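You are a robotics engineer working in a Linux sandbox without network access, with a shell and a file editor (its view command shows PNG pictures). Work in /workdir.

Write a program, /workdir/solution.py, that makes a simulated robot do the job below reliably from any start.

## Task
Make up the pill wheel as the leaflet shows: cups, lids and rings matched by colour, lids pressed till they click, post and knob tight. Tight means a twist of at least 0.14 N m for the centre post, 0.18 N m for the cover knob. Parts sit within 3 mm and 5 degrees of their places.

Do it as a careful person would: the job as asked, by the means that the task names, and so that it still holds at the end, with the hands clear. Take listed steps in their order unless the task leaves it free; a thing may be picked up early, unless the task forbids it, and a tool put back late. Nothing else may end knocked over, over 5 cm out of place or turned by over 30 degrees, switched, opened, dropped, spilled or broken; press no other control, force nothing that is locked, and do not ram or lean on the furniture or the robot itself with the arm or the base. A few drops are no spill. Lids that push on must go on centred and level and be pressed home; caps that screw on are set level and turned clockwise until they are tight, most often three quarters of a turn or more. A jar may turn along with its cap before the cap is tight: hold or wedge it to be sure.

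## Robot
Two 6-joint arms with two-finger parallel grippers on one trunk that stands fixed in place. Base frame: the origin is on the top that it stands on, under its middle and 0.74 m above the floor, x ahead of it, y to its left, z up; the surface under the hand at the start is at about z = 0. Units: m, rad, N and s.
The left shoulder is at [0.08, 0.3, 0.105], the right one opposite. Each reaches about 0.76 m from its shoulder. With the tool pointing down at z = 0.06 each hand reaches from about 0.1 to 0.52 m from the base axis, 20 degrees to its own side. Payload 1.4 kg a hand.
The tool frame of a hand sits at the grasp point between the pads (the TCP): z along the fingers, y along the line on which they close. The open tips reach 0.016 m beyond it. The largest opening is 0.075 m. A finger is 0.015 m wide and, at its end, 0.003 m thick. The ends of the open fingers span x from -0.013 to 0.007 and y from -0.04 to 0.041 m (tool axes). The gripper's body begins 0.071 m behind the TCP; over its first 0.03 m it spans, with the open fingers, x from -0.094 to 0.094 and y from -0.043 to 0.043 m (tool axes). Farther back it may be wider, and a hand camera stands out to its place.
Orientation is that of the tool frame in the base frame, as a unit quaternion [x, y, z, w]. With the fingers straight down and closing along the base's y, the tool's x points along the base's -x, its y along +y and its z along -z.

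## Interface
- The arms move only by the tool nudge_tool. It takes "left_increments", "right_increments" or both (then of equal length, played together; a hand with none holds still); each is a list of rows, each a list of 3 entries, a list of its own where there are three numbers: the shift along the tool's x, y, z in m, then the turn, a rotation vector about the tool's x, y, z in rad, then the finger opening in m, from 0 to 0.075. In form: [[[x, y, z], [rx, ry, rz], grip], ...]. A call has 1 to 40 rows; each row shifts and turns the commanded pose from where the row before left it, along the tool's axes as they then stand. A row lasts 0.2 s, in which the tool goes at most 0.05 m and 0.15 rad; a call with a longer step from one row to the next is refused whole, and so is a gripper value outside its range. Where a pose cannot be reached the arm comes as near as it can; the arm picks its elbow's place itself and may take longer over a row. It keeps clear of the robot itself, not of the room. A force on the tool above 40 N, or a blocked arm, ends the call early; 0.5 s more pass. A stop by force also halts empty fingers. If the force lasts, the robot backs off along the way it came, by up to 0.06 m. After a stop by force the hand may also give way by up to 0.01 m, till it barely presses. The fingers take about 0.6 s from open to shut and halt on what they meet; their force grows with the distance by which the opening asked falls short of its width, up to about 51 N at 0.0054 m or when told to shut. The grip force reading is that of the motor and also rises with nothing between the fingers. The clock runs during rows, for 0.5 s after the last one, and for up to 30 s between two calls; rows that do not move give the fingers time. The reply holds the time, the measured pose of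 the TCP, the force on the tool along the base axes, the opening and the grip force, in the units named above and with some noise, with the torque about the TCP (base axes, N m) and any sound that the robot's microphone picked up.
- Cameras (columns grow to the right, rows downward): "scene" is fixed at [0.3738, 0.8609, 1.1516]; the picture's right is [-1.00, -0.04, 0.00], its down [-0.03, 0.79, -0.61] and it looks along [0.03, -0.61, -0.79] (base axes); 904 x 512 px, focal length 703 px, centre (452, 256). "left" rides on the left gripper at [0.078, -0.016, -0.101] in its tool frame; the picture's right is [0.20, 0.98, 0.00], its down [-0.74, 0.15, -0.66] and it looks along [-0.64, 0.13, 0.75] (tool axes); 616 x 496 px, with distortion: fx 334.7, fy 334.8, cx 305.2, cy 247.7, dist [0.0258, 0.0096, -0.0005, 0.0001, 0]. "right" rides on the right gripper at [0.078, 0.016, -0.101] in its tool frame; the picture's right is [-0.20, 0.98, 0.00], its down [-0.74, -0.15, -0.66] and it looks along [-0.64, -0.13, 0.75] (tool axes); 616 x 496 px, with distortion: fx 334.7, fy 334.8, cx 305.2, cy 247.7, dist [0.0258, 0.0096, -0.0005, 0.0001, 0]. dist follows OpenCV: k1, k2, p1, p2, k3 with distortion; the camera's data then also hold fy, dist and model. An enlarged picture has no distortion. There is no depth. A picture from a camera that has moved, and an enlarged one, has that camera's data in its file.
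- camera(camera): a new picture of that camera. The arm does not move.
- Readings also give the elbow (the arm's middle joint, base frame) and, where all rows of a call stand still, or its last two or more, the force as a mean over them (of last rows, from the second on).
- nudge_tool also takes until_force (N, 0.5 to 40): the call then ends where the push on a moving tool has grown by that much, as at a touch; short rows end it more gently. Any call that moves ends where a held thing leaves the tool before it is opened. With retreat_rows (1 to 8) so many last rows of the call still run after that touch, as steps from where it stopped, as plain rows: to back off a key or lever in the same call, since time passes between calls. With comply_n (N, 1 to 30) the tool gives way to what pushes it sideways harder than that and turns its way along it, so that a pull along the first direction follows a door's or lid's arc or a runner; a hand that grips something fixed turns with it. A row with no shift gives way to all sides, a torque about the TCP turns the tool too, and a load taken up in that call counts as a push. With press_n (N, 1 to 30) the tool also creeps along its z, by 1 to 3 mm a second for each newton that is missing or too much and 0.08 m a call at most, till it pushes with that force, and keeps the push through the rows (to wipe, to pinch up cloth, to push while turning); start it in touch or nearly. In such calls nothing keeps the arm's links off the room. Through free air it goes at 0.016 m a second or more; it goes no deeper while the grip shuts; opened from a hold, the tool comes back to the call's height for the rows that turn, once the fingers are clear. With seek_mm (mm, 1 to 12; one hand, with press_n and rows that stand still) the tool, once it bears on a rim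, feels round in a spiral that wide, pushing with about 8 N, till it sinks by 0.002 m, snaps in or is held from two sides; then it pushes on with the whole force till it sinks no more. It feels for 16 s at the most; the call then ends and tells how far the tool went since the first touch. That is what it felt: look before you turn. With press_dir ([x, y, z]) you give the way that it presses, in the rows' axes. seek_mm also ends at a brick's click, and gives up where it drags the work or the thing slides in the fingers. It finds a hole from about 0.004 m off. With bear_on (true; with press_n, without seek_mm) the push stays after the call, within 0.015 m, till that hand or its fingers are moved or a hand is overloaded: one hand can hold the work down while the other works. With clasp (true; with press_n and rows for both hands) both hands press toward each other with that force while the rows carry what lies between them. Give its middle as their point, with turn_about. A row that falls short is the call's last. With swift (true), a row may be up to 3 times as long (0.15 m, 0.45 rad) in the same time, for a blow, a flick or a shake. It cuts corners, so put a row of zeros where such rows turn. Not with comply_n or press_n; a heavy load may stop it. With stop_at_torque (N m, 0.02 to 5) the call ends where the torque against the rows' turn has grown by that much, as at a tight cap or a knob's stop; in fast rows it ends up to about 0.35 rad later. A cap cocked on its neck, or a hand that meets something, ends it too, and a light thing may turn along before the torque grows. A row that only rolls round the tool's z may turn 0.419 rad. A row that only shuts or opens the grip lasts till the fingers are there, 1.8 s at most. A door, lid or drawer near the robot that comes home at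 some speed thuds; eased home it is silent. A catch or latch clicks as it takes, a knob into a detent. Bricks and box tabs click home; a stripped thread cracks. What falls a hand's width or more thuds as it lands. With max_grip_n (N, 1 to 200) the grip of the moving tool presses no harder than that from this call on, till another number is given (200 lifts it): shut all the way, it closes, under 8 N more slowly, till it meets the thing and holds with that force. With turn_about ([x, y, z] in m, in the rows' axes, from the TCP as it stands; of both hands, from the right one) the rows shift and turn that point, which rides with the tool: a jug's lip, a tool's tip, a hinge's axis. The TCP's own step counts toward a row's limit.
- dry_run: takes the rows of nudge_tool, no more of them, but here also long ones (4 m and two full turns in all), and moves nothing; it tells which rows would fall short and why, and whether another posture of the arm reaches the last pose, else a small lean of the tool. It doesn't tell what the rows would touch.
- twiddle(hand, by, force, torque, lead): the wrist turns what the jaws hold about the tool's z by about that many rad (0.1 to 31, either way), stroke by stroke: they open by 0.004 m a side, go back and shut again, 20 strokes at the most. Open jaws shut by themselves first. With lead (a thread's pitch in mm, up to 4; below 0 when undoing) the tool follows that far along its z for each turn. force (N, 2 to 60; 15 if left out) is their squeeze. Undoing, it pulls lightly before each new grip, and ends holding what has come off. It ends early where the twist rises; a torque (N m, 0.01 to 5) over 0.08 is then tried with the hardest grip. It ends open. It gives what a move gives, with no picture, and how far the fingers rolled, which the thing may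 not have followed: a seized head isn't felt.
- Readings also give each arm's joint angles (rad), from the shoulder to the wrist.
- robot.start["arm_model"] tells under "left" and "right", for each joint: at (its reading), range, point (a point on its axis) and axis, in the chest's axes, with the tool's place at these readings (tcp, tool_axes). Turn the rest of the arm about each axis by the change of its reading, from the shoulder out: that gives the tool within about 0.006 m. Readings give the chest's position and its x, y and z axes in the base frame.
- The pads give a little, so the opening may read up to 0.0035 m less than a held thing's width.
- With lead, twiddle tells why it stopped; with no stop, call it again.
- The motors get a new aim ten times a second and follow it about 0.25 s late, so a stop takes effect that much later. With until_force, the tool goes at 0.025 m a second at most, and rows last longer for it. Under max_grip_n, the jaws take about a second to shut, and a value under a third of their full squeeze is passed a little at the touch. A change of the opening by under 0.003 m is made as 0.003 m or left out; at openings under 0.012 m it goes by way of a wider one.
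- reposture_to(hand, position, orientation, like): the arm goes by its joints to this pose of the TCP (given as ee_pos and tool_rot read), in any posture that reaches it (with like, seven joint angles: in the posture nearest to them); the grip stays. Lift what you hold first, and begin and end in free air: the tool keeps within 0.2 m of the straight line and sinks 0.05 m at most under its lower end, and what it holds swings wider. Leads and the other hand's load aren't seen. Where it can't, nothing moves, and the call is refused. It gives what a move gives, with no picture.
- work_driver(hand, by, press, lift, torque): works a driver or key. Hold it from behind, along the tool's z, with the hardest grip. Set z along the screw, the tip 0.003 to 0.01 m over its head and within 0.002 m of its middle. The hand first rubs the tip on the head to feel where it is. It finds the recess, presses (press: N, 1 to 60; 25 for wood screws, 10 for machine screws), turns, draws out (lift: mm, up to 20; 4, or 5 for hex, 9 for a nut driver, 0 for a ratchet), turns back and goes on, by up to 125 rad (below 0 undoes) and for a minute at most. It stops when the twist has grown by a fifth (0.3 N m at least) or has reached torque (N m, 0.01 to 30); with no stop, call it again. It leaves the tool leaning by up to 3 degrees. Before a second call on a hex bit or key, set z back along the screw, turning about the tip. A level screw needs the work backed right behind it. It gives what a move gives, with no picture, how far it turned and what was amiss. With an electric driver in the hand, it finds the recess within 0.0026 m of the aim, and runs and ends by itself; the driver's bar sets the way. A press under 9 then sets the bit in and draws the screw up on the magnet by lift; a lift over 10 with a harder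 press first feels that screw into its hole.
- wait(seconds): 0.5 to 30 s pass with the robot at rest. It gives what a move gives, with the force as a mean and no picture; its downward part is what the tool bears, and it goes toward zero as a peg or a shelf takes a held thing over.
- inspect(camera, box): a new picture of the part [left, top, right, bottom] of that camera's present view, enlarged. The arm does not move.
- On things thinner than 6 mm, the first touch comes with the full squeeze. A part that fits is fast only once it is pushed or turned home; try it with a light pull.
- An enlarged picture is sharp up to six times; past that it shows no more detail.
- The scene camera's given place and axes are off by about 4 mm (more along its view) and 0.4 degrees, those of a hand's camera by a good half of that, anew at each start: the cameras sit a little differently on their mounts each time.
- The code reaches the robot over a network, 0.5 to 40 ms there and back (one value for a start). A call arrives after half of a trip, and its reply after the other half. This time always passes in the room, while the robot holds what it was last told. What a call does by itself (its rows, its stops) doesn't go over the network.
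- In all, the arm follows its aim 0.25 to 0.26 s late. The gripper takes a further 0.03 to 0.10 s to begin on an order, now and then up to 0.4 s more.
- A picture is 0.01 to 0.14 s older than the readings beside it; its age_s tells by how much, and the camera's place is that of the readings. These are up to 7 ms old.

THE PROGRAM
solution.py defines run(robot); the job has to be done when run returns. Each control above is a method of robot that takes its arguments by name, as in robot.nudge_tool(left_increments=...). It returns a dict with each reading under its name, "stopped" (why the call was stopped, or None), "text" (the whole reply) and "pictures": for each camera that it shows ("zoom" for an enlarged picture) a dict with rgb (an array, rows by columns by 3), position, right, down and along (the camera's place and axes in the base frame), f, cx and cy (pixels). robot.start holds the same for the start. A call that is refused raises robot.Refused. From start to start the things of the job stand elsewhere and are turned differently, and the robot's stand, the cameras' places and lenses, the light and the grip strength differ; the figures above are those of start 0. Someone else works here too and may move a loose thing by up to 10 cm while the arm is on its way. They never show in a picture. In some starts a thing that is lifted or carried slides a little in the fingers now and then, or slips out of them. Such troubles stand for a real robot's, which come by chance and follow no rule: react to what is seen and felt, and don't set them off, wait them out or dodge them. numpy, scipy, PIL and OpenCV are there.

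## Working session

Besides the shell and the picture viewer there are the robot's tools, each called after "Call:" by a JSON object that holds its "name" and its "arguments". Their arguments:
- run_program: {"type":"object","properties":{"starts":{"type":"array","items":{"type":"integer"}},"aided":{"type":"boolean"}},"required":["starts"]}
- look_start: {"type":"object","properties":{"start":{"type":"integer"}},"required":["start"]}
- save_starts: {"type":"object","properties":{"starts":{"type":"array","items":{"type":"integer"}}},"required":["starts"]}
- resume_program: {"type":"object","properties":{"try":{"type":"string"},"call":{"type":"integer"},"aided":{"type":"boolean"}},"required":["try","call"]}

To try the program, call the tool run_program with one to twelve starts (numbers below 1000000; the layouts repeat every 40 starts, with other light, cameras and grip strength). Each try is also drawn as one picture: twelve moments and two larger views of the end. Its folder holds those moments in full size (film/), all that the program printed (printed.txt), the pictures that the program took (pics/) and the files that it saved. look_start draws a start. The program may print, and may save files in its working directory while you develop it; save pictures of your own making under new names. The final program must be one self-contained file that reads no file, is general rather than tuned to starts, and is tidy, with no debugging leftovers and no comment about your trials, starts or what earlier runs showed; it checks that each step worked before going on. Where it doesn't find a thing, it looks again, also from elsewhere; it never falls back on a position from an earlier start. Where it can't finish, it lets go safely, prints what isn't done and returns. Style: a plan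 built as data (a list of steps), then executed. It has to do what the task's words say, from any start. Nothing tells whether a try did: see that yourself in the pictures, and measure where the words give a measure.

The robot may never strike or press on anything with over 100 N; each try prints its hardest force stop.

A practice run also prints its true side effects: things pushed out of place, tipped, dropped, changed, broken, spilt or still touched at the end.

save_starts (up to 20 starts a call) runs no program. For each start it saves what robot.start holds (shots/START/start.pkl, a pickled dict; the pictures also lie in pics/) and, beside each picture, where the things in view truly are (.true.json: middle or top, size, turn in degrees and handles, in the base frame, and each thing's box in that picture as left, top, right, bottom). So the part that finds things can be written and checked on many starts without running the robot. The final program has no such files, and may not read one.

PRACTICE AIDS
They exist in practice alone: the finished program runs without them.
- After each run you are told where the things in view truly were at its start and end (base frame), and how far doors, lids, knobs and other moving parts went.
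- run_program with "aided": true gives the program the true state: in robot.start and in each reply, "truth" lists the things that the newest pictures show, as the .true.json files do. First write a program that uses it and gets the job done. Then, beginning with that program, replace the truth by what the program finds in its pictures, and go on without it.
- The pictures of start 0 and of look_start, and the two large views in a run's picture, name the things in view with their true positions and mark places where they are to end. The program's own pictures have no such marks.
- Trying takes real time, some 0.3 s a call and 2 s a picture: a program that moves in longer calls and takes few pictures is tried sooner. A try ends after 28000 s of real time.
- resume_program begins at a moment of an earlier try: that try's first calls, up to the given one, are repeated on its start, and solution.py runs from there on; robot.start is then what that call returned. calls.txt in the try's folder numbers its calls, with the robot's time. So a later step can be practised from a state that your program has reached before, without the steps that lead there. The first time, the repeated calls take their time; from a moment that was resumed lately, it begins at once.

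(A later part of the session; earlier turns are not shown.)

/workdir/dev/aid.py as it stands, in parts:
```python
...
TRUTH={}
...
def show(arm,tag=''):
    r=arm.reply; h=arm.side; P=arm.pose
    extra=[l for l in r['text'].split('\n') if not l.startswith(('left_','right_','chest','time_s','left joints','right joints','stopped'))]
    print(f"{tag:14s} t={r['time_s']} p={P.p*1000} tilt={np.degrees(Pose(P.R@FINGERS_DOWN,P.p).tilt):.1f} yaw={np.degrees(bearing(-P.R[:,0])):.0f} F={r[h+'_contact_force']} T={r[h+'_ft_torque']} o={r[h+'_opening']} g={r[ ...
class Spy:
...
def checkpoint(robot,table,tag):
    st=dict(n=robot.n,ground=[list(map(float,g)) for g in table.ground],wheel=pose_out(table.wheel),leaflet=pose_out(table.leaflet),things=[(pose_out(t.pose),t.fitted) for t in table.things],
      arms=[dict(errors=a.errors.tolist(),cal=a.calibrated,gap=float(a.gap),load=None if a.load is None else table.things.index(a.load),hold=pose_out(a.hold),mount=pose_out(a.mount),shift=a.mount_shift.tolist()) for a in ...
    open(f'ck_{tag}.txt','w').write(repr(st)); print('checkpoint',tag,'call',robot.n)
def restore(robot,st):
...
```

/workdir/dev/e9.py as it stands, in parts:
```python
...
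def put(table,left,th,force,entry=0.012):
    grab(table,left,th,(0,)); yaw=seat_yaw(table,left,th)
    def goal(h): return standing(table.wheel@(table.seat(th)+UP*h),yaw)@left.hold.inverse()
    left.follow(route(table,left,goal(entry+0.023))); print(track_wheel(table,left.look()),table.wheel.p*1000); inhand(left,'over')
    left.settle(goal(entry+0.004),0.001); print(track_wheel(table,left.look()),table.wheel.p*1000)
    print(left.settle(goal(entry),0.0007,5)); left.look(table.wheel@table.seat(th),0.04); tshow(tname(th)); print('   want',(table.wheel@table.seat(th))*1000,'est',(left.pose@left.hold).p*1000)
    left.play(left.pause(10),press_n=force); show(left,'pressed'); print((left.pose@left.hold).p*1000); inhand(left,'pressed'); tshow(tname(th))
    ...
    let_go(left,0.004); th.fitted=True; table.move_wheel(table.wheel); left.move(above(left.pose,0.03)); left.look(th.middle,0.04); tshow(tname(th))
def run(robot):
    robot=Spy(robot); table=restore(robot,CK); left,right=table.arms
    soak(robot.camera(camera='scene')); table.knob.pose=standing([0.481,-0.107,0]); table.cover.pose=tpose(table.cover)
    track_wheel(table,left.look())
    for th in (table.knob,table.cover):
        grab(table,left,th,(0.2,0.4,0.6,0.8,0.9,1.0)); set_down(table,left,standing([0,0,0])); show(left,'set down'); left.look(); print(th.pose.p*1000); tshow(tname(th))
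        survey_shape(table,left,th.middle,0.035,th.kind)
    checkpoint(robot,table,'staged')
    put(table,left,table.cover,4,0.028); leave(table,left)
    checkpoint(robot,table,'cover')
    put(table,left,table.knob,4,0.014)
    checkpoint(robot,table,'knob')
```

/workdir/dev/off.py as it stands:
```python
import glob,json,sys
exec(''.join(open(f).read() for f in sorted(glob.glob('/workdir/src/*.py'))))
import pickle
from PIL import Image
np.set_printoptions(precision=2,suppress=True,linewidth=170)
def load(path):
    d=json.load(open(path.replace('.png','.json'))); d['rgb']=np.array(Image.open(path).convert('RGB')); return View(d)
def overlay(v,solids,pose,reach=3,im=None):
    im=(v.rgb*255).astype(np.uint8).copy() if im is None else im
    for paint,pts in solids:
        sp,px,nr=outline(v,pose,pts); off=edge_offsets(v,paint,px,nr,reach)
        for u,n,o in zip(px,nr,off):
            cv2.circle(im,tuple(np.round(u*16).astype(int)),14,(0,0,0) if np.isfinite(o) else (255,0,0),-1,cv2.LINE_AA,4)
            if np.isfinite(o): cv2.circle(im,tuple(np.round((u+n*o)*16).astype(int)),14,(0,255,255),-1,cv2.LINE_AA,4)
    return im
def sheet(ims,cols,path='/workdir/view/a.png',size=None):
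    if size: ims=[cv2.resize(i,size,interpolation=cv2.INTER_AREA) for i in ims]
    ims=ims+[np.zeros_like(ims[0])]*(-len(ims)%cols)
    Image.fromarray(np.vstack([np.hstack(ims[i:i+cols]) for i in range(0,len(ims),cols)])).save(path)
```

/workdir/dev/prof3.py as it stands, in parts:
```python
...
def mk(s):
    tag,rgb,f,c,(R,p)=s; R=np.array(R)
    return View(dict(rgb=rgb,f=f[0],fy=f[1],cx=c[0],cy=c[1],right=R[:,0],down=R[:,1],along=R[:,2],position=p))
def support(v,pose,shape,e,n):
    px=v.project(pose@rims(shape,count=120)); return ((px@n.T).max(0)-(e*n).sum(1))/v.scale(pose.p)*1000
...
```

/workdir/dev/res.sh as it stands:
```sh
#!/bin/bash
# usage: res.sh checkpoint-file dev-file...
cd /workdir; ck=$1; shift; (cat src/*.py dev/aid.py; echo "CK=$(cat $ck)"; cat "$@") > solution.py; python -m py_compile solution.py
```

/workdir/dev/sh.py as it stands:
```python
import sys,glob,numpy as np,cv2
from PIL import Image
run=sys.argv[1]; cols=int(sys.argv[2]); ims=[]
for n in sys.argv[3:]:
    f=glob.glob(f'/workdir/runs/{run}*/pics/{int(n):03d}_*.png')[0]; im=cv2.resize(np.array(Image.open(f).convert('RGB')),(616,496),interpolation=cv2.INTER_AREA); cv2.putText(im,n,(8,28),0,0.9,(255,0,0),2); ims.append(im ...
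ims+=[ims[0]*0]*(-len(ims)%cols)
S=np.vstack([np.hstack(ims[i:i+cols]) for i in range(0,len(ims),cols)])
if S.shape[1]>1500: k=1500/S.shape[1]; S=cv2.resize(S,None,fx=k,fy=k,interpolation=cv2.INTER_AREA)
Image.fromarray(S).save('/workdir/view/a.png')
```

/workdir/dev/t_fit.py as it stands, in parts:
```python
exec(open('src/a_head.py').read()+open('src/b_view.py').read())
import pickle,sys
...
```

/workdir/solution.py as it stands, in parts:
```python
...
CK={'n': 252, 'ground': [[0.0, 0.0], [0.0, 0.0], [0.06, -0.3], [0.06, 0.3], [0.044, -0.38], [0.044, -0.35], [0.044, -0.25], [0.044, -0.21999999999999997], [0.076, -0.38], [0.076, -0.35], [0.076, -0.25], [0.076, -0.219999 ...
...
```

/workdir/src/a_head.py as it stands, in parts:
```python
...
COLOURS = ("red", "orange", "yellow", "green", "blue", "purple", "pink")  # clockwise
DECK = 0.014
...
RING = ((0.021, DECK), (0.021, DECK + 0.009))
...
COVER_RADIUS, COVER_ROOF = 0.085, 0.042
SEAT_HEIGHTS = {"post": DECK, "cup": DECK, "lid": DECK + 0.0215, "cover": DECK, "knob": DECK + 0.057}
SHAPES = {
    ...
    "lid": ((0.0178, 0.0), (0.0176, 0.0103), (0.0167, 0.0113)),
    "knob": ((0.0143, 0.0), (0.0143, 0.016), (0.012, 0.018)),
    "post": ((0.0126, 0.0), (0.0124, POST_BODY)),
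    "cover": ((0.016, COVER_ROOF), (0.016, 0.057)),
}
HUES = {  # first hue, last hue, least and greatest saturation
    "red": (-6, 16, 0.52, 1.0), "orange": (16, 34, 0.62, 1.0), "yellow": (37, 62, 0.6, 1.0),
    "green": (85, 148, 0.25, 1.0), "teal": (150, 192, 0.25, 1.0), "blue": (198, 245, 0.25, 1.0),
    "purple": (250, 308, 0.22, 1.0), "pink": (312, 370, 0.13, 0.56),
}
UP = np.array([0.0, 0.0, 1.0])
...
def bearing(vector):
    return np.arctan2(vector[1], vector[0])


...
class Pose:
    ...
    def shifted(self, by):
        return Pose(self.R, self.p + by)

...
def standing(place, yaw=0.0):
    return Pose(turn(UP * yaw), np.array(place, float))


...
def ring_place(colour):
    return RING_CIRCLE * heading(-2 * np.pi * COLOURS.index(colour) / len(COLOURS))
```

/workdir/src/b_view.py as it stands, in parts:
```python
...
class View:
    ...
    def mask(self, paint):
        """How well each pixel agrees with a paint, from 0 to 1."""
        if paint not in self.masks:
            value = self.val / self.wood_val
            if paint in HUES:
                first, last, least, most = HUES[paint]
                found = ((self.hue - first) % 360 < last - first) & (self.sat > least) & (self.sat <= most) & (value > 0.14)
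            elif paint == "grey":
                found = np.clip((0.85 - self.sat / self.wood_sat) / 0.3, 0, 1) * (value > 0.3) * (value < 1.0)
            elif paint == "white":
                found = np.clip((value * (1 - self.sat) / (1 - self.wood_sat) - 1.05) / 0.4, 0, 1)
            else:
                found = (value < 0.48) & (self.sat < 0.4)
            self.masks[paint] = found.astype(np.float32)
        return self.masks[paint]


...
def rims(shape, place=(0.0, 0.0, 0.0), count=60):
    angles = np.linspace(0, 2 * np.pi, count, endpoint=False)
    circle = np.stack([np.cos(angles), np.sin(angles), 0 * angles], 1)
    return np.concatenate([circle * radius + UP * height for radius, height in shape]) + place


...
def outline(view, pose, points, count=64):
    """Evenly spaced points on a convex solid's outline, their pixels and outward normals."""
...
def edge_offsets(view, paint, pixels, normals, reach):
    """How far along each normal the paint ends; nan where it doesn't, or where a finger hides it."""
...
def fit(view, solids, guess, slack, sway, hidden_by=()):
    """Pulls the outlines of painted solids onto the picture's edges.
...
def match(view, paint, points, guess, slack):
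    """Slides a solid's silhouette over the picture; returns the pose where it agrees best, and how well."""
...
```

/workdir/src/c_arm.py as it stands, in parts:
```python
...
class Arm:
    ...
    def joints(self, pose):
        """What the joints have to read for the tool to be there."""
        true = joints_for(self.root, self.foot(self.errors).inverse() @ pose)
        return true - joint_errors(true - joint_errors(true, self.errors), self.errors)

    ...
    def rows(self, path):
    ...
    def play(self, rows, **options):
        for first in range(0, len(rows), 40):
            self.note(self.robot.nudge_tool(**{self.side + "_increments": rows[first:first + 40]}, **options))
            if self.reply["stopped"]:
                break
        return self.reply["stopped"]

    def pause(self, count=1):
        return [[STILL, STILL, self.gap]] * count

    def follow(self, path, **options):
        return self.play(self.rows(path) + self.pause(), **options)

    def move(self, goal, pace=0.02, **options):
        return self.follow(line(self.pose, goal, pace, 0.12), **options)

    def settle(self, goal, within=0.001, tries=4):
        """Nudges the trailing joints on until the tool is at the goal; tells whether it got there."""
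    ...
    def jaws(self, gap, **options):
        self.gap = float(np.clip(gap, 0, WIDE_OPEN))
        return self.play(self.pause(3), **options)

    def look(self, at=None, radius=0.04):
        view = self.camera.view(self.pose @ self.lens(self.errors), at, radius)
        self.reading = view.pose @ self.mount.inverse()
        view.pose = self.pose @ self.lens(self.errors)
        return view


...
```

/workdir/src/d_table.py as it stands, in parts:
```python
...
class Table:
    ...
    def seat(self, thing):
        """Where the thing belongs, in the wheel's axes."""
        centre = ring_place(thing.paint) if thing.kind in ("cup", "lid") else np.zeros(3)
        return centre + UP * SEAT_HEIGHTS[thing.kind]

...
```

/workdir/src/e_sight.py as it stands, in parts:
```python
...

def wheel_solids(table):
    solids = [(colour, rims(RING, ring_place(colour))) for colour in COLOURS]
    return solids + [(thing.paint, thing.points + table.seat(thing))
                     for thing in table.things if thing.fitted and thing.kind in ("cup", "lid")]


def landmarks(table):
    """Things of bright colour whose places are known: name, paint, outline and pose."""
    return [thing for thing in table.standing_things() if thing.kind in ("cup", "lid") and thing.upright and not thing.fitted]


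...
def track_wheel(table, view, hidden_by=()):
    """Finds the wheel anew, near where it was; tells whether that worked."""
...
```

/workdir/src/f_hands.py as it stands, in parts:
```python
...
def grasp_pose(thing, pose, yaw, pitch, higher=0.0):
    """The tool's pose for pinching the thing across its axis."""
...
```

Call:
{"name": "resume_program", "arguments": {"try": "014_start28", "call": 252, "aided": true}}

```text
start 28: the program crashed; ended at 403 s after 36 calls; force stops 0; side effects: none; picture: runs/015_start28/film.png
truly, at the start (base frame, m): pill wheel base middle [0.334, 0.147, 0.013], turned -88.0 degrees; red pill cup middle [0.378, 0.312, 0.014], turned -95.0 degrees; orange pill cup middle [0.298, 0.359, 0.014], turned -29.0 degrees; yellow pill cup middle [0.329, 0.439, 0.014], turned -161.0 degrees; green pill cup middle [0.254, 0.597, 0.014], turned -166.0 degrees; blue pill cup middle [0.193, 0.238, 0.014], turned -172.0 degrees; purple pill cup middle [0.433, 0.381, 0.014], turned -87.0 degrees; pink pill cup middle [0.418, 0.468, 0.014], turned 128.0 degrees; clear cover middle [0.571, 0.278, 0.029], turned 166.0 degrees; red cup lid middle [0.361, -0.186, 0.006], turned -77.0 degrees; orange cup lid middle [0.406, -0.116, 0.006], turned 7.0 degrees; yellow cup lid middle [0.282, -0.012, 0.006], turned -110.0 degrees; green cup lid middle [0.404, -0.326, 0.006], turned -55.0 degrees; purple cup lid middle [0.203, -0.008, 0.006], turned -63.0 degrees; pink cup lid middle [0.299, -0.081, 0.006], turned -71.0 degrees; centre post middle [0.483, -0.053, 0.034], turned 18.0 degrees
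truly, at the end (base frame, m): pill wheel base middle [0.334, 0.146, 0.013], turned -88.0 degrees; red pill cup middle [0.378, 0.312, 0.014], turned -95.0 degrees; orange pill cup middle [0.298, 0.359, 0.014], turned -29.0 degrees; yellow pill cup middle [0.344, 0.203, 0.028], turned 148.0 degrees; green pill cup middle [0.254, 0.597, 0.014], turned -166.0 degrees; blue pill cup middle [0.193, 0.238, 0.014], turned -172.0 degrees; purple pill cup middle [0.348, 0.09, 0.028], turned -137.0 degrees; clear cover middle [0.638, 0.235, 0.029], turned 166.0 degrees; red cup lid middle [0.361, -0.186, 0.006], turned -77.0 degrees; orange cup lid middle [0.406, -0.116, 0.006], turned 7.0 degrees; yellow cup lid middle [0.282, -0.012, 0.006], turned -110.0 degrees; green cup lid middle [0.404, -0.326, 0.006], turned -55.0 degrees; blue cup lid middle [0.301, -0.28, 0.006], turned -35.0 degrees; purple cup lid middle [0.203, -0.008, 0.006], turned -63.0 degrees; pink cup lid middle [0.299, -0.081, 0.006], turned -71.0 degrees; centre post middle [0.334, 0.146, 0.048], turned 129.0 degrees
knob 0.71 [5.59 0.6  0.  ]
taken          t=367.1 p=[ 475.27 -103.44   17.3 ] tilt=34.3 yaw=-40 F=[1.7, -2.7, 1.9] T=[0.05, 0.03, 0.04] o=0.0292 g=20.0  
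   est [ 478.23 -106.37   -0.63]
   truth cover knob None
  in hand grasp 0.75 [ 5.97 -0.11 18.85] [ 0.32  0.06 -0.38] hold [ 6.67  0.01 17.16]
set down       t=380.7 p=[349.23 -10.31  51.83] tilt=33.9 yaw=-40 F=[1.0, 0.0, -1.0] T=[-0.03, -0.05, -0.02] o=0.0422 g=0.1  
[359.4  -20.82   0.  ]
   truth cover knob None
Traceback (most recent call last):
  File "solution.py", line 1047, in run
    grab(table,left,th,(0.2,0.4,0.6,0.8,0.9,1.0)); set_down(table,left,standing([0,0,0])); show(left,'set down'); left.look(); print(th.pose.p*1000); tshow(tname(th))
    ~~~~^^^^^^^^^^^^^^^^^^^^^^^^^^^^^^^^^^^^^^^^^
  File "solution.py", line 1018, in grab
    G=grasps(table,arm,th,th.pose,pitches); print(th,np.round(G[0][0],2),np.round(G[0][1],2))
                                                              ~^^^
IndexError: list index out of range
```

```bash
cd /workdir && sed -i 's/^    track_wheel(table,left.look())$/    track_wheel(table,left.look()); table.leaflet=standing([0.573,-0.086,0],np.radians(179))/' dev/e9.py && dev/res.sh runs/014_start28/ck_cups.txt dev/e9.py
```

```text
(no output)
```

Call:
{"name": "resume_program", "arguments": {"try": "014_start28", "call": 252, "aided": true}}

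```text
start 28: the program ran to its end; ended at 488 s after 109 calls; force stops 0; side effects: pills knob is still touched; picture: runs/016_start28/film.png
truly, at the start (base frame, m): pill wheel base middle [0.334, 0.147, 0.013], turned -88.0 degrees; red pill cup middle [0.378, 0.312, 0.014], turned -95.0 degrees; orange pill cup middle [0.298, 0.359, 0.014], turned -29.0 degrees; yellow pill cup middle [0.329, 0.439, 0.014], turned -161.0 degrees; green pill cup middle [0.254, 0.597, 0.014], turned -166.0 degrees; blue pill cup middle [0.193, 0.238, 0.014], turned -172.0 degrees; purple pill cup middle [0.433, 0.381, 0.014], turned -87.0 degrees; pink pill cup middle [0.418, 0.468, 0.014], turned 128.0 degrees; clear cover middle [0.571, 0.278, 0.029], turned 166.0 degrees; red cup lid middle [0.361, -0.186, 0.006], turned -77.0 degrees; orange cup lid middle [0.406, -0.116, 0.006], turned 7.0 degrees; yellow cup lid middle [0.282, -0.012, 0.006], turned -110.0 degrees; green cup lid middle [0.404, -0.326, 0.006], turned -55.0 degrees; purple cup lid middle [0.203, -0.008, 0.006], turned -63.0 degrees; pink cup lid middle [0.299, -0.081, 0.006], turned -71.0 degrees; centre post middle [0.483, -0.053, 0.034], turned 18.0 degrees
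truly, at the end (base frame, m): pill wheel base middle [0.334, 0.146, 0.013], turned -88.0 degrees; red pill cup middle [0.378, 0.312, 0.014], turned -95.0 degrees; orange pill cup middle [0.298, 0.359, 0.014], turned -29.0 degrees; yellow pill cup middle [0.344, 0.203, 0.028], turned 148.0 degrees; blue pill cup middle [0.193, 0.238, 0.014], turned -172.0 degrees; purple pill cup middle [0.348, 0.09, 0.028], turned -137.0 degrees; pink pill cup middle [0.418, 0.468, 0.014], turned 128.0 degrees; clear cover middle [0.334, 0.145, 0.045], turned 52.0 degrees; red cup lid middle [0.361, -0.186, 0.006], turned -77.0 degrees; orange cup lid middle [0.406, -0.116, 0.006], turned 7.0 degrees; yellow cup lid middle [0.282, -0.012, 0.006], turned -110.0 degrees; green cup lid middle [0.404, -0.326, 0.006], turned -55.0 degrees; blue cup lid middle [0.301, -0.28, 0.006], turned -35.0 degrees; purple cup lid middle [0.203, -0.008, 0.006], turned -63.0 degrees; pink cup lid middle [0.299, -0.081, 0.006], turned -71.0 degrees; centre post middle [0.334, 0.146, 0.048], turned 129.0 degrees
7.68  62.8 ] tilt=34.3 yaw=-10 F=[4.6, 0.3, 2.5] T=[-0.08, 0.15, -0.02] o=0.033 g=30.8  
   est [629.67 237.65   1.22]
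   truth clear cover ([0.637, 0.236, 0.029], 166.0, 0, [0.0, 0.057], {})
  in hand grasp 0.45 [33.15 -0.47 53.71] [-0.26 -0.34  0.13] hold [31.05  0.03 53.37]
set down       t=421.7 p=[489.45 358.36 101.  ] tilt=34.9 yaw=10 F=[0.5, 0.2, -0.5] T=[0.0, -0.05, 0.02] o=0.046 g=0.1  
[503.58 360.21   0.  ]
   truth clear cover ([0.508, 0.36, 0.029], -174.0, 0, [0.0, 0.057], {})
checkpoint staged call 316
cover 0.94 [1.75 0.   0.  ]
taken          t=450.4 p=[508.95 358.36  62.71] tilt=0.2 yaw=100 F=[3.2, 0.6, -0.3] T=[0.02, 0.02, -0.03] o=0.0332 g=30.6  
   est [508.27 357.25   1.86]
   truth clear cover ([0.509, 0.36, 0.029], -174.0, 0, [0.0, 0.057], {})
  in hand grasp 0.33 [ 2.3  -0.43 59.25] [-0.11 -0.03  0.05] hold [ 0.92  0.17 60.85]
seat yaw (np.float64(1.098779443330057), np.float64(4.363323129985824))
False [332.25 146.97  -2.1 ]
  in hand over 0.53 [ 2.59 -0.24 58.86] [-0.5  -0.38  0.07] hold [ 0.92  0.17 60.85]
False [332.25 146.97  -2.1 ]
False
   truth clear cover ([0.335, 0.145, 0.067], 52.0, 1, [0.037, 0.098], {})
   want [332.16 146.95  11.9 ] est [331.5  147.26  39.62]
pressed        t=466.2 p=[332.7  146.66  78.07] tilt=0.2 yaw=-30 F=[2.3, -1.0, 4.3] T=[0.08, 0.05, 0.02] o=0.033 g=29.6  
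[332.02 147.06  17.23]
  in hand pressed 0.66 [ 2.45 -0.4  58.41] [-0.35 -0.82  0.04] hold [ 0.92  0.17 60.85]
   truth clear cover ([0.335, 0.145, 0.045], 52.0, 1, [0.014, 0.076], {})
   truth clear cover ([0.334, 0.146, 0.045], 52.0, 0, [0.016, 0.073], {})
checkpoint cover call 342
knob 0.97 [5.41 0.   0.  ]
taken          t=479.1 p=[362.34 -20.27  17.38] tilt=0.2 yaw=-50 F=[2.8, -1.8, 2.5] T=[0.04, 0.01, 0.01] o=0.029 g=19.7  
   est [361.45 -19.7   -1.04]
   truth cover knob None
  in hand grasp 0.56 [-0.87  0.4  19.66] [-0.45  0.   -0.  ] hold [ 1.01 -0.03 18.42]
seat yaw (np.float64(0.6307849627676811), np.float64(0.6981317007977318))
False [332.25 146.97  -2.1 ]
  in hand over 0.61 [-1.56  0.19 20.32] [-0.06 -0.04 -0.07] hold [ 1.01 -0.03 18.42]
False [332.25 146.97  -2.1 ]
True
   truth cover knob None
   want [331.78 146.89  68.9 ] est [331.89 147.01  83.01]
pressed        t=488.0 p=[332.76 146.97  95.29] tilt=0.6 yaw=-10 F=[4.6, -1.9, 6.1] T=[0.2, 0.1, -0.02] o=0.029 g=19.3  
[331.95 147.09  76.86]
  in hand pressed 0.61 [-1.47  0.3  20.29] [-0.25 -0.02  0.05] hold [ 1.01 -0.03 18.42]
   truth cover knob None
checkpoint knob call 361
```

```bash
cd /workdir && ls runs/016_start28/pics | grep png | tail -32 | tr '\n' ' '
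```

```text
313_left.png 315_zoom.png 317_zoom.png 319_zoom.png 321_zoom.png 323_zoom.png 325_zoom.png 328_zoom.png 330_zoom.png 339_zoom.png 348_left.png 350_zoom.png 352_zoom.png 354_zoom.png 356_zoom.png 358_zoom.png 360_zoom.png 363_zoom.png 370_zoom.png 373_left.png 374_zoom.png 376_left.png 382_zoom.png 384_zoom.png 388_zoom.png 390_zoom.png 397_zoom.png 400_left.png 401_zoom.png 403_left.png 405_zoom.png 407_zoom.png 
```

```bash
cd /workdir && python dev/sh.py 016 4 315 321 330 339 363 370 373 376 382 400 403 407
```

```text
(no output)
```

View /workdir/view/a.png

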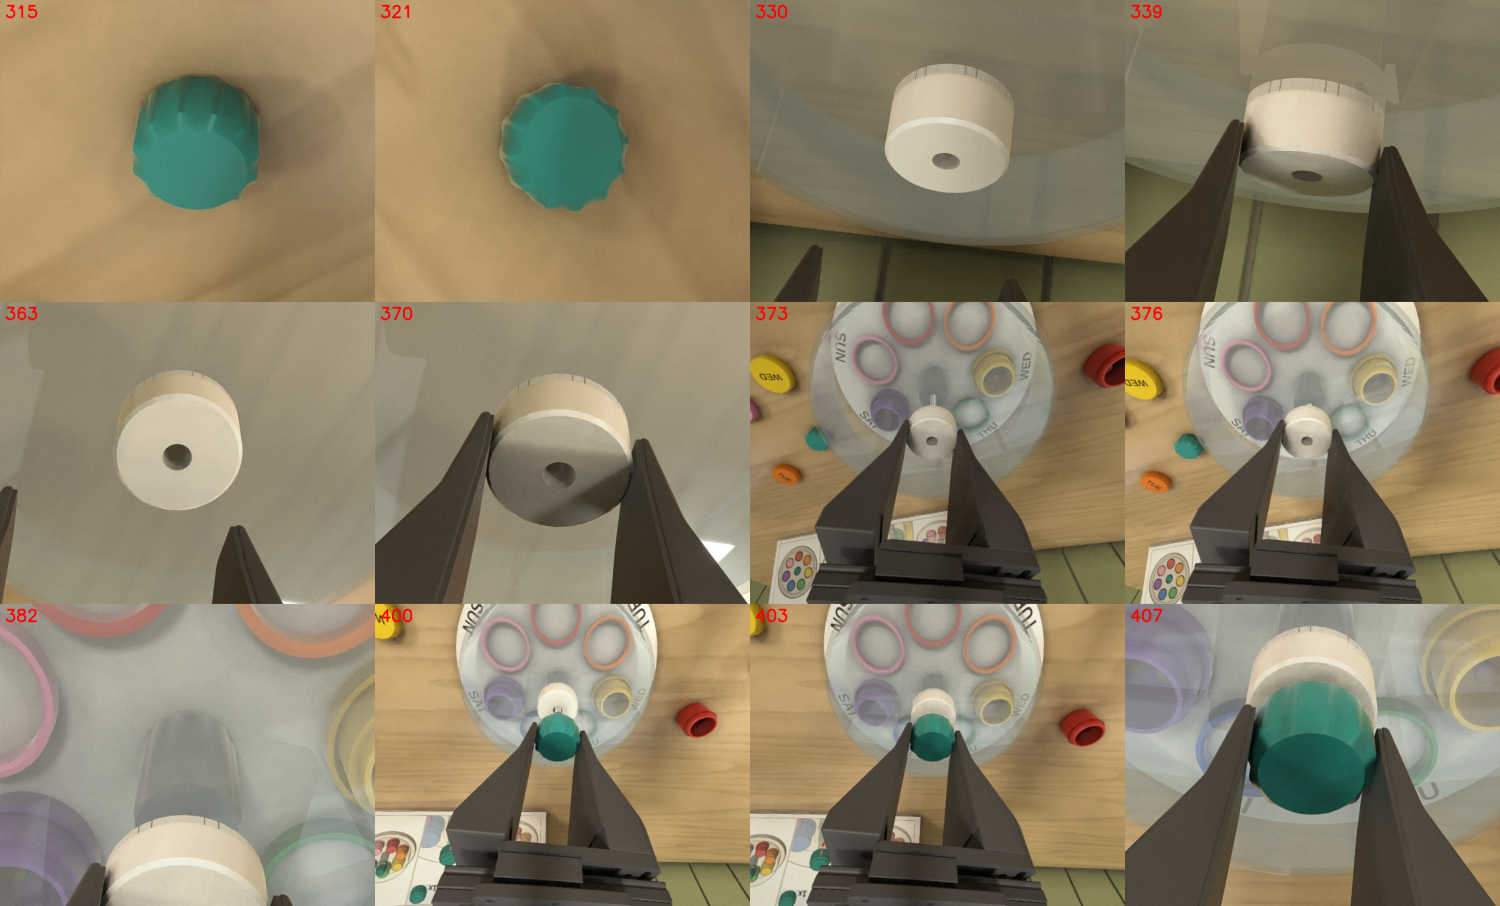

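```bash
cd /workdir && cat > dev/prof4.py <<'E'
import sys; sys.path.insert(0,'dev')
from prof3 import *
S=pickle.load(open('runs/016_start28/shots.pkl','rb')); ims=[]
for kind,paint,c,mkp,p0 in (('knob','teal',(0.361,-0.02,-0.002),lambda p:((p[0],0),(p[1],p[2]),(p[3],0.018)),[0.0145,0.0145,0.016,0.012]),
    ('cover','white',(0.508,0.359,-0.002),lambda p:((p[0],p[1]),(p[0],p[2]),(p[3],0.057)),[0.0168,0.040,0.0555,0.0155])):
    V=[mk(s) for s in S if s[0]==kind]; p=np.array(p0)
    for it in range(3):
        obs=[]
        for v in V:
            pts=rims(mkp(p)); g,sc=match(v,paint,pts,standing(c),0.01); f,sh=fit(v,[(paint,pts)],g,0.005,1e-4)
            sp,px,nr=outline(v,f,pts,100); off=edge_offsets(v,paint,px,nr,8); ok=np.isfinite(off); obs.append((v,(px+nr*off[:,None])[ok],nr[ok]))
            if it==2: ims.append(overlay(v,[(paint,pts)],f,8)); print('  ',round(sc,2),round(sh,2),(f.p-c)*1000)
        def res(x):
            q=x[:len(p)]; C=x[len(p):len(p)+3]; D=x[len(p)+3:].reshape(-1,3)
            return np.r_[np.concatenate([support(v,standing(C+d),mkp(q),e,n) for (v,e,n),d in zip(obs,D)])/0.3,D.ravel()/0.0005,(q-p0)/0.001]
        sol=least_squares(res,np.r_[p,c,np.zeros(3*len(V))],loss='soft_l1',x_scale=1e-3); p=sol.x[:len(p)]; c=sol.x[len(p):len(p)+3]
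        print(kind,p*1000,c*1000)
sheet(ims,5,size=(370,298))
E
python dev/prof4.py
```

```text
knob [14.11 14.58 14.49 11.82] [363.39 -21.3   -0.82]
knob [14.07 14.77 14.02 11.98] [363.42 -21.29  -1.1 ]
   0.8 0.84 [-0.07  0.85  1.61]
   0.78 0.92 [-0.21 -0.11  0.22]
   0.67 0.91 [-0.01  0.13 -0.32]
   0.82 0.72 [ 0.08 -0.87 -0.95]
   0.68 0.91 [-0.12  0.26  0.96]
   0.79 0.92 [-0.65 -0.23  0.46]
   0.83 0.72 [ 0.16  0.2  -0.41]
knob [14.05 14.86 13.43 12.1 ] [363.47 -21.31  -1.2 ]
cover [16.89 40.01 55.74 15.97] [507.43 361.61  -0.36]
cover [16.89 40.01 55.8  15.98] [507.43 361.61  -0.37]
   0.77 0.98 [-0.87  0.86  0.28]
   0.2 0.97 [-0.18 -0.1  -0.13]
   0.7 0.89 [ 0.27 -0.53  1.22]
   0.49 0.66 [-0.34  0.22  0.29]
   0.45 0.83 [-0.39 -0.79  0.61]
   0.65 0.94 [ 0.45  0.36 -1.24]
cover [16.89 40.03 55.79 16.02] [507.41 361.62  -0.39]
```

View /workdir/view/a.png

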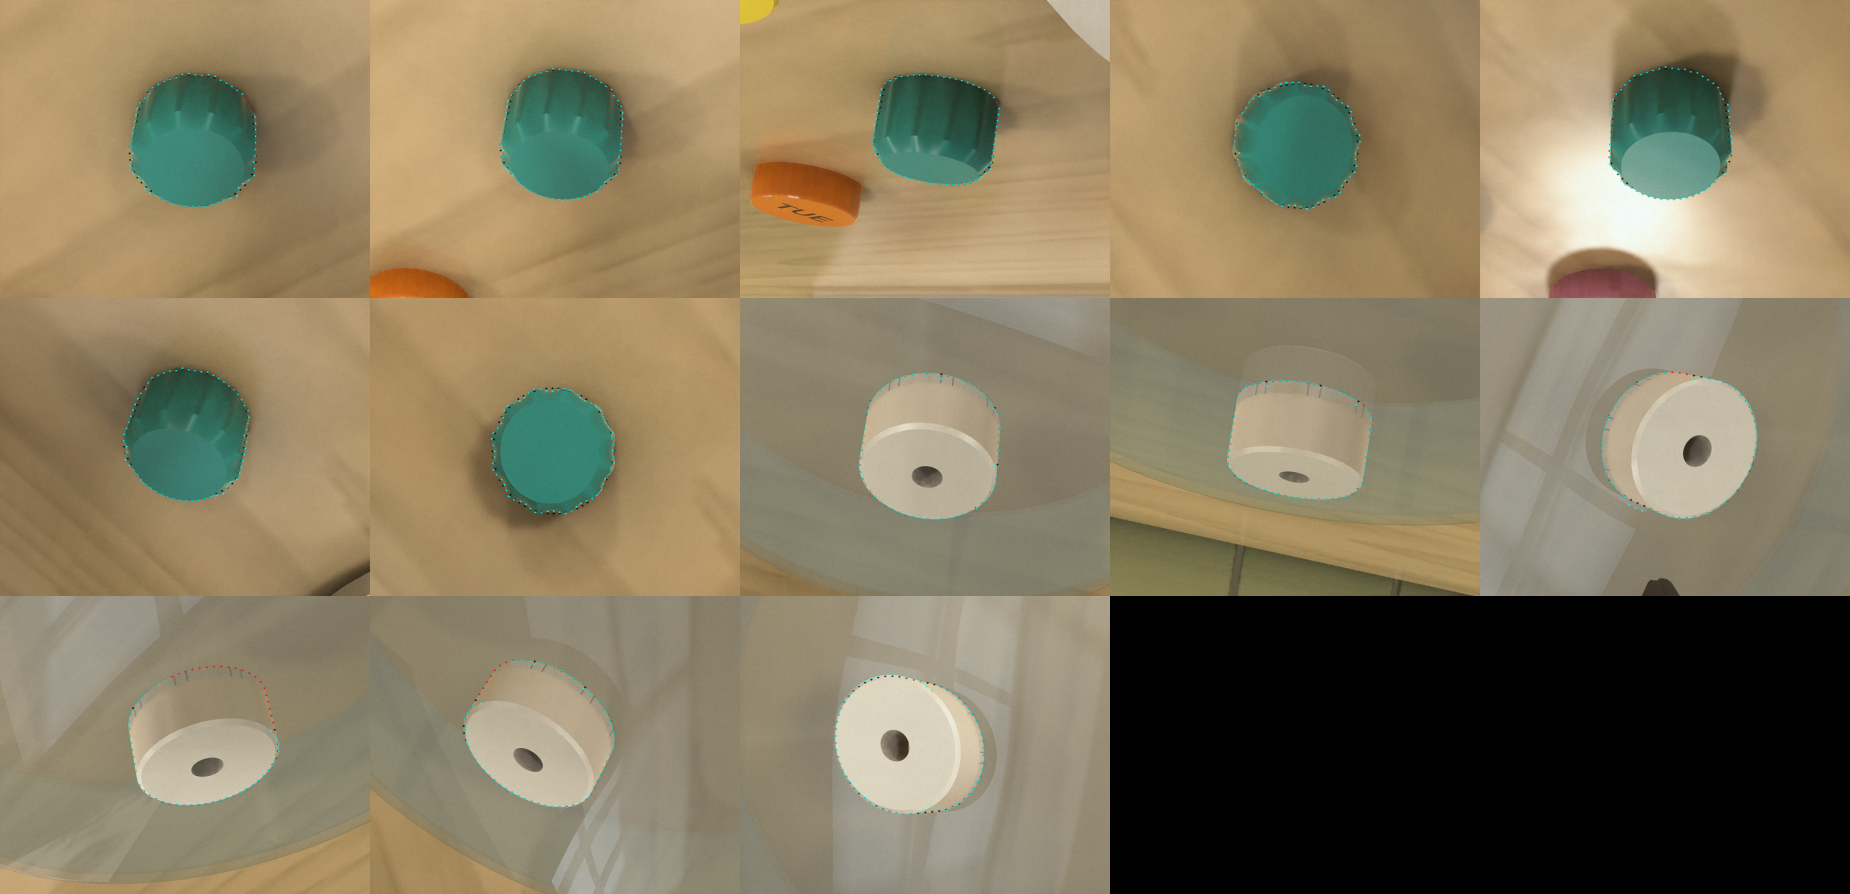

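```bash
cd /workdir && python - <<'E'
p='src/a_head.py'; s=open(p).read()
s=s.replace('"knob": ((0.0143, 0.0), (0.0143, 0.016), (0.012, 0.018)),','"knob": ((0.0143, 0.0), (0.0147, 0.014), (0.012, 0.018)),')
s=s.replace('"cover": ((0.016, COVER_ROOF), (0.016, 0.057)),','"cover": ((0.0169, 0.04), (0.0169, 0.0558), (0.016, 0.057)),')
s=s.replace('"cover": DECK, "knob": DECK + 0.057}','"cover": DECK + 0.002, "knob": DECK + 0.059}')
open(p,'w').write(s)
p='src/b_view.py'; s=open(p).read()
s=s.replace('''            elif paint == "grey":''','''            elif paint.startswith("pale"):
                first, last = HUES[paint.split()[1]][:2]
                found = ((self.hue - first + 8) % 360 < last - first + 16) & (self.sat > 0.08)
            elif paint == "grey":''')
s=s.replace('''                found = np.clip((value * (1 - self.sat) / (1 - self.wood_sat) - 1.05) / 0.4, 0, 1)''','''                whiteness = self.val * (1 - self.sat)
                found = np.clip((whiteness / np.median(whiteness) - 1.1) / 0.2, 0, 1)''')
open(p,'w').write(s)
p='src/e_sight.py'; s=open(p).read()
a=s.index('def wheel_solids'); b=s.index('def landmarks')
s=s[:a]+'''def wheel_solids(table):
    """The coloured parts of the wheel as far as it is made up. They look pale through the cover."""
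    solids = [(colour, rims(RING, ring_place(colour))) for colour in COLOURS]
    solids += [(thing.paint, thing.points + table.seat(thing))
               for thing in table.things if thing.fitted and thing.kind in ("cup", "lid")]
    veiled = table.cover.fitted or any(arm.load is table.cover for arm in table.arms)
    return [("pale " + paint if veiled else paint, points) for paint, points in solids]


'''+s[b:]
open(p,'w').write(s)
open('dev/e10.py','w').write('''
def run(robot):
    robot=Spy(robot); table=restore(robot,CK); left,right=table.arms; th=table.knob
    def at(yaw): return grasp_pose(th,standing(table.wheel@(table.seat(th)+UP*0.002)),yaw,0.0)
    def yawnow(): return bearing(-left.pose.R[:,0])
    def arc(by,step=0.13):
        y=yawnow(); n=int(abs(by)/step)+1; z=left.pose.p[2]
        return [Pose(at(y-by*i/n).R,np.append(at(y-by*i/n).p[:2],z)) for i in range(1,n+1)]
    def regrip(grip):
        left.play(left.pause(2),press_n=1); left.jaws(th.width+0.010); left.load=None
        left.move(left.pose.shifted(UP*0.003))
        left.follow(arc(left.joints(left.pose)[5]-1.9)); v=left.look(); 
        pose,sh=fit(v,wheel_solids(table),table.wheel,0.008,np.array([0.01,0.01,0.08])); print('  wheel %.2f'%sh,track_wheel(table,v),table.wheel.p*1000,'%.1f'%np.degrees(bearing(table.wheel.R[:,0])),TRUTH['pill wheel base']['yaw'],TRUTH['clear cover']['yaw'],TRUTH['clear cover']['foot_top_z'])
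        left.settle(at(yawnow()),0.001); v=left.look(table.wheel@table.seat(th),0.035); pose,sh=fit(v,[(th.paint,th.points)],standing(table.wheel@table.seat(th)),np.array([0.0005,0.0005,0.006]),1e-4); print('  knob %.2f'%sh,pose.p*1000)
        left.jaws(0,max_grip_n=grip)
    th.fitted=True
    stops=0
    for stroke in range(11):
        regrip(40); y0=left.joints(left.pose)[5]
        left.play(left.rows(arc(3.8))+left.pause(2),press_n=5,stop_at_torque=0.25); show(left,f'stroke {stroke}'); print('    turned',y0-left.joints(left.pose)[5])
        stops+=bool(left.reply['stopped'])
        if stops==2: break
    checkpoint(robot,table,'tight')
    for grip in (30,40,200):
        regrip(grip)
        for i in range(4):
            left.play(left.rows(arc(0.25,0.05))+left.pause(3),press_n=8); show(left,f'grip {grip}')
    regrip(10)
''')
E
dev/res.sh runs/016_start28/ck_knob.txt dev/e10.py
```

```text
(no output)
```

Call:
{"name": "resume_program", "arguments": {"try": "016_start28", "call": 361, "aided": true}}

```text
start 28: the program ran to its end; ended at 776 s after 165 calls; force stops 0; side effects: pills knob is still touched; picture: runs/017_start28/film.png
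truly, at the start (base frame, m): pill wheel base middle [0.334, 0.147, 0.013], turned -88.0 degrees; red pill cup middle [0.378, 0.312, 0.014], turned -95.0 degrees; orange pill cup middle [0.298, 0.359, 0.014], turned -29.0 degrees; yellow pill cup middle [0.329, 0.439, 0.014], turned -161.0 degrees; green pill cup middle [0.254, 0.597, 0.014], turned -166.0 degrees; blue pill cup middle [0.193, 0.238, 0.014], turned -172.0 degrees; purple pill cup middle [0.433, 0.381, 0.014], turned -87.0 degrees; pink pill cup middle [0.418, 0.468, 0.014], turned 128.0 degrees; clear cover middle [0.571, 0.278, 0.029], turned 166.0 degrees; red cup lid middle [0.361, -0.186, 0.006], turned -77.0 degrees; orange cup lid middle [0.406, -0.116, 0.006], turned 7.0 degrees; yellow cup lid middle [0.282, -0.012, 0.006], turned -110.0 degrees; green cup lid middle [0.404, -0.326, 0.006], turned -55.0 degrees; purple cup lid middle [0.203, -0.008, 0.006], turned -63.0 degrees; pink cup lid middle [0.299, -0.081, 0.006], turned -71.0 degrees; centre post middle [0.483, -0.053, 0.034], turned 18.0 degrees
truly, at the end (base frame, m): pill wheel base middle [0.334, 0.146, 0.013], turned -86.0 degrees; red pill cup middle [0.378, 0.312, 0.014], turned -95.0 degrees; orange pill cup middle [0.298, 0.359, 0.014], turned -29.0 degrees; yellow pill cup middle [0.343, 0.203, 0.028], turned 150.0 degrees; blue pill cup middle [0.193, 0.238, 0.014], turned -172.0 degrees; purple pill cup middle [0.352, 0.091, 0.028], turned -135.0 degrees; pink pill cup middle [0.418, 0.468, 0.014], turned 128.0 degrees; clear cover middle [0.335, 0.145, 0.045], turned 88.0 degrees; red cup lid middle [0.361, -0.186, 0.006], turned -77.0 degrees; orange cup lid middle [0.406, -0.116, 0.006], turned 7.0 degrees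; yellow cup lid middle [0.282, -0.012, 0.006], turned -110.0 degrees; green cup lid middle [0.404, -0.326, 0.006], turned -55.0 degrees; blue cup lid middle [0.301, -0.28, 0.006], turned -35.0 degrees; purple cup lid middle [0.203, -0.008, 0.006], turned -63.0 degrees; pink cup lid middle [0.299, -0.081, 0.006], turned -71.0 degrees; centre post middle [0.334, 0.146, 0.048], turned 131.0 degrees
[-2.0, 0.8, -0.1] T=[0.07, -0.07, -0.06] o=0.0288 g=36.2 stopped in row 29 (left hand): the torque grew by the amount asked; the commanded pose is now the measured one 
    turned 3.212446303434694
  wheel 0.58 True [333.81 146.9   -2.44] -176.7 -87.0 87.0 [0.016, 0.073]
  knob 0.83 [334.1  146.84  70.84]
stroke 10      t=708.4 p=[333.95 147.07  92.6 ] tilt=0.3 yaw=66 F=[1.8, -0.4, 1.0] T=[0.03, -0.05, -0.14] o=0.029 g=36.7 stopped in row 3 (left hand): the torque grew by the amount asked; the commanded pose is now the measured one 
    turned 0.09864368834060988
checkpoint tight call 473
  wheel 0.49 True [333.47 145.52  -2.42] -175.0 -85.0 91.0 [0.016, 0.073]
  knob 0.69 [333.52 144.87  70.33]
grip 30        t=717.6 p=[333.06 144.79  92.04] tilt=1.5 yaw=76 F=[-1.2, 0.9, 9.1] T=[0.02, 0.22, 0.24] o=0.0288 g=28.6  
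grip 30        t=720.0 p=[332.96 144.39  89.56] tilt=1.6 yaw=62 F=[-3.0, 2.1, 10.9] T=[0.14, 0.02, 0.23] o=0.0292 g=30.5  
grip 30        t=722.2 p=[332.62 144.68  86.99] tilt=0.3 yaw=47 F=[-1.8, 2.0, 10.9] T=[0.08, 0.13, 0.26] o=0.0288 g=29.5  
grip 30        t=724.5 p=[332.34 144.96  85.53] tilt=0.8 yaw=34 F=[-1.3, 0.7, 12.6] T=[0.12, 0.08, 0.28] o=0.029 g=30.3  
  wheel 0.53 True [334.99 147.6   -2.68] -174.8 -85.0 89.0 [0.016, 0.073]
  knob 0.62 [333.93 145.84  69.55]
grip 40        t=737.6 p=[334.06 146.16  91.32] tilt=1.5 yaw=72 F=[0.6, 0.9, 11.1] T=[0.17, 0.11, 0.31] o=0.0286 g=35.1  
grip 40        t=740.0 p=[333.97 145.82  89.14] tilt=1.2 yaw=58 F=[-1.8, 2.1, 12.5] T=[0.12, 0.14, 0.33] o=0.0292 g=37.1  
grip 40        t=742.3 p=[334.01 145.91  87.25] tilt=0.6 yaw=44 F=[-2.9, 1.3, 11.7] T=[0.0, 0.11, 0.4] o=0.0288 g=34.7  
grip 40        t=744.6 p=[334.44 146.05  86.25] tilt=0.4 yaw=29 F=[-2.5, 0.7, 11.0] T=[0.04, -0.02, 0.32] o=0.0288 g=36.2  
  wheel 0.53 True [334.83 146.85  -2.92] -175.0 -85.0 89.0 [0.016, 0.073]
  knob 0.72 [334.14 145.59  69.92]
grip 200       t=757.5 p=[334.45 146.97  91.74] tilt=1.4 yaw=73 F=[-0.8, 1.6, 9.7] T=[0.06, 0.25, 0.33] o=0.0288 g=52.0  
grip 200       t=759.9 p=[334.76 146.01  90.35] tilt=0.9 yaw=60 F=[-1.9, 2.9, 12.5] T=[0.1, 0.07, 0.65] o=0.0284 g=52.3  
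grip 200       t=762.2 p=[334.29 145.29  88.78] tilt=0.4 yaw=44 F=[-1.5, 2.3, 13.5] T=[0.22, 0.1, 0.31] o=0.0288 g=51.9  
grip 200       t=764.5 p=[335.02 145.86  87.59] tilt=0.2 yaw=32 F=[-1.6, 1.5, 13.2] T=[0.1, 0.07, 0.59] o=0.0284 g=52.2  
  wheel 0.52 True [334.8  145.92  -2.47] -175.5 -86.0 88.0 [0.016, 0.073]
  knob 0.81 [334.72 145.19  71.17]
```

```bash
cd /workdir && head -44 runs/017_start28/printed.txt | cut -c1-200 | sed 's/the commanded pose is now the measured one//'
```

```text
  wheel 0.53 True [333.26 145.38  -2.14] -178.1 -88.0 56.0 [0.016, 0.073]
  knob 0.69 [333.63 145.    76.12]
stroke 0       t=507.4 p=[333.27 144.74  90.87] tilt=1.0 yaw=-135 F=[0.0, -1.2, 6.6] T=[-0.04, 0.22, 0.0] o=0.0288 g=36.2  
    turned 3.508851819892995
  wheel 0.53 True [334.23 146.07  -2.2 ] -177.8 -88.0 56.0 [0.016, 0.073]
  knob 0.72 [333.74 145.47  75.5 ]
stroke 1       t=531.4 p=[333.97 146.17  90.53] tilt=1.1 yaw=-146 F=[2.0, -0.4, 5.2] T=[-0.05, 0.18, 0.09] o=0.0288 g=36.0  
    turned 3.5176362667725654
  wheel 0.52 True [334.05 146.21  -2.19] -177.8 -88.0 56.0 [0.016, 0.073]
  knob 0.73 [334.12 146.05  75.2 ]
stroke 2       t=551.4 p=[333.87 146.27  89.63] tilt=1.1 yaw=-145 F=[0.2, -1.3, 7.5] T=[0.12, 0.24, 0.05] o=0.0288 g=36.1  
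    turned 3.520053283895434
  wheel 0.54 True [333.93 146.17  -2.52] -177.9 -88.0 56.0 [0.016, 0.073]
  knob 0.73 [333.65 145.79  75.1 ]
stroke 3       t=571.1 p=[333.97 146.26  89.45] tilt=1.4 yaw=-145 F=[-0.1, -0.9, 6.9] T=[0.06, 0.22, 0.01] o=0.0292 g=36.7  
    turned 3.512227914713104
  wheel 0.53 True [333.86 146.13  -2.48] -177.9 -88.0 56.0 [0.016, 0.073]
  knob 0.84 [333.81 145.51  74.27]
stroke 4       t=592.2 p=[333.75 146.26  91.15] tilt=1.3 yaw=-146 F=[0.5, -0.7, 6.3] T=[0.01, 0.21, 0.07] o=0.0288 g=36.0  
    turned 3.5157889846119845
  wheel 0.54 True [334.29 145.78  -2.27] -177.9 -88.0 56.0 [0.016, 0.073]
  knob 0.78 [334.06 145.68  73.9 ]
stroke 5       t=613.5 p=[334.26 145.95  90.56] tilt=1.4 yaw=-146 F=[-1.7, -1.2, 6.7] T=[0.0, 0.17, 0.05] o=0.0286 g=36.3  
    turned 3.5100577947564164
  wheel 0.54 True [334.63 146.15  -2.33] -177.9 -88.0 56.0 [0.016, 0.073]
  knob 0.77 [334.89 145.84  73.19]
stroke 6       t=633.1 p=[334.87 145.97  90.22] tilt=1.1 yaw=-145 F=[-0.4, -0.1, 5.1] T=[-0.12, 0.05, 0.05] o=0.0288 g=36.3  
    turned 3.5160742145717636
  wheel 0.53 True [334.58 145.75  -2.46] -177.9 -88.0 56.0 [0.016, 0.073]
  knob 0.78 [334.61 145.43  72.56]
stroke 7       t=654.1 p=[334.87 145.67  90.22] tilt=1.1 yaw=-146 F=[-0.1, -1.0, 6.8] T=[0.0, 0.16, 0.07] o=0.0292 g=36.5  
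    turned 3.517579546344923
  wheel 0.54 True [335.1  146.16  -2.39] -177.9 -88.0 87.0 [0.016, 0.073]
  knob 0.83 [335.   145.85  72.04]
stroke 8       t=674.8 p=[334.56 145.46  90.53] tilt=1.2 yaw=-146 F=[-1.0, -1.8, 6.6] T=[-0.06, -0.05, 0.04] o=0.0288 g=35.8  
    turned 3.51774938535943
  wheel 0.54 True [335.27 145.81  -2.6 ] -177.9 -88.0 86.0 [0.016, 0.073]
  knob 0.73 [335.19 145.39  70.88]
stroke 9       t=694.7 p=[333.4  146.7   89.49] tilt=1.0 yaw=-128 F=[-2.0, 0.8, -0.1] T=[0.07, -0.07, -0.06] o=0.0288 g=36.2 stopped in row 29 (left hand): the torque grew by the amount asked; the com
    turned 3.212446303434694
  wheel 0.58 True [333.81 146.9   -2.44] -176.7 -87.0 87.0 [0.016, 0.073]
  knob 0.83 [334.1  146.84  70.84]
stroke 10      t=708.4 p=[333.95 147.07  92.6 ] tilt=0.3 yaw=66 F=[1.8, -0.4, 1.0] T=[0.03, -0.05, -0.14] o=0.029 g=36.7 stopped in row 3 (left hand): the torque grew by the amount asked; the commande
    turned 0.09864368834060988
```

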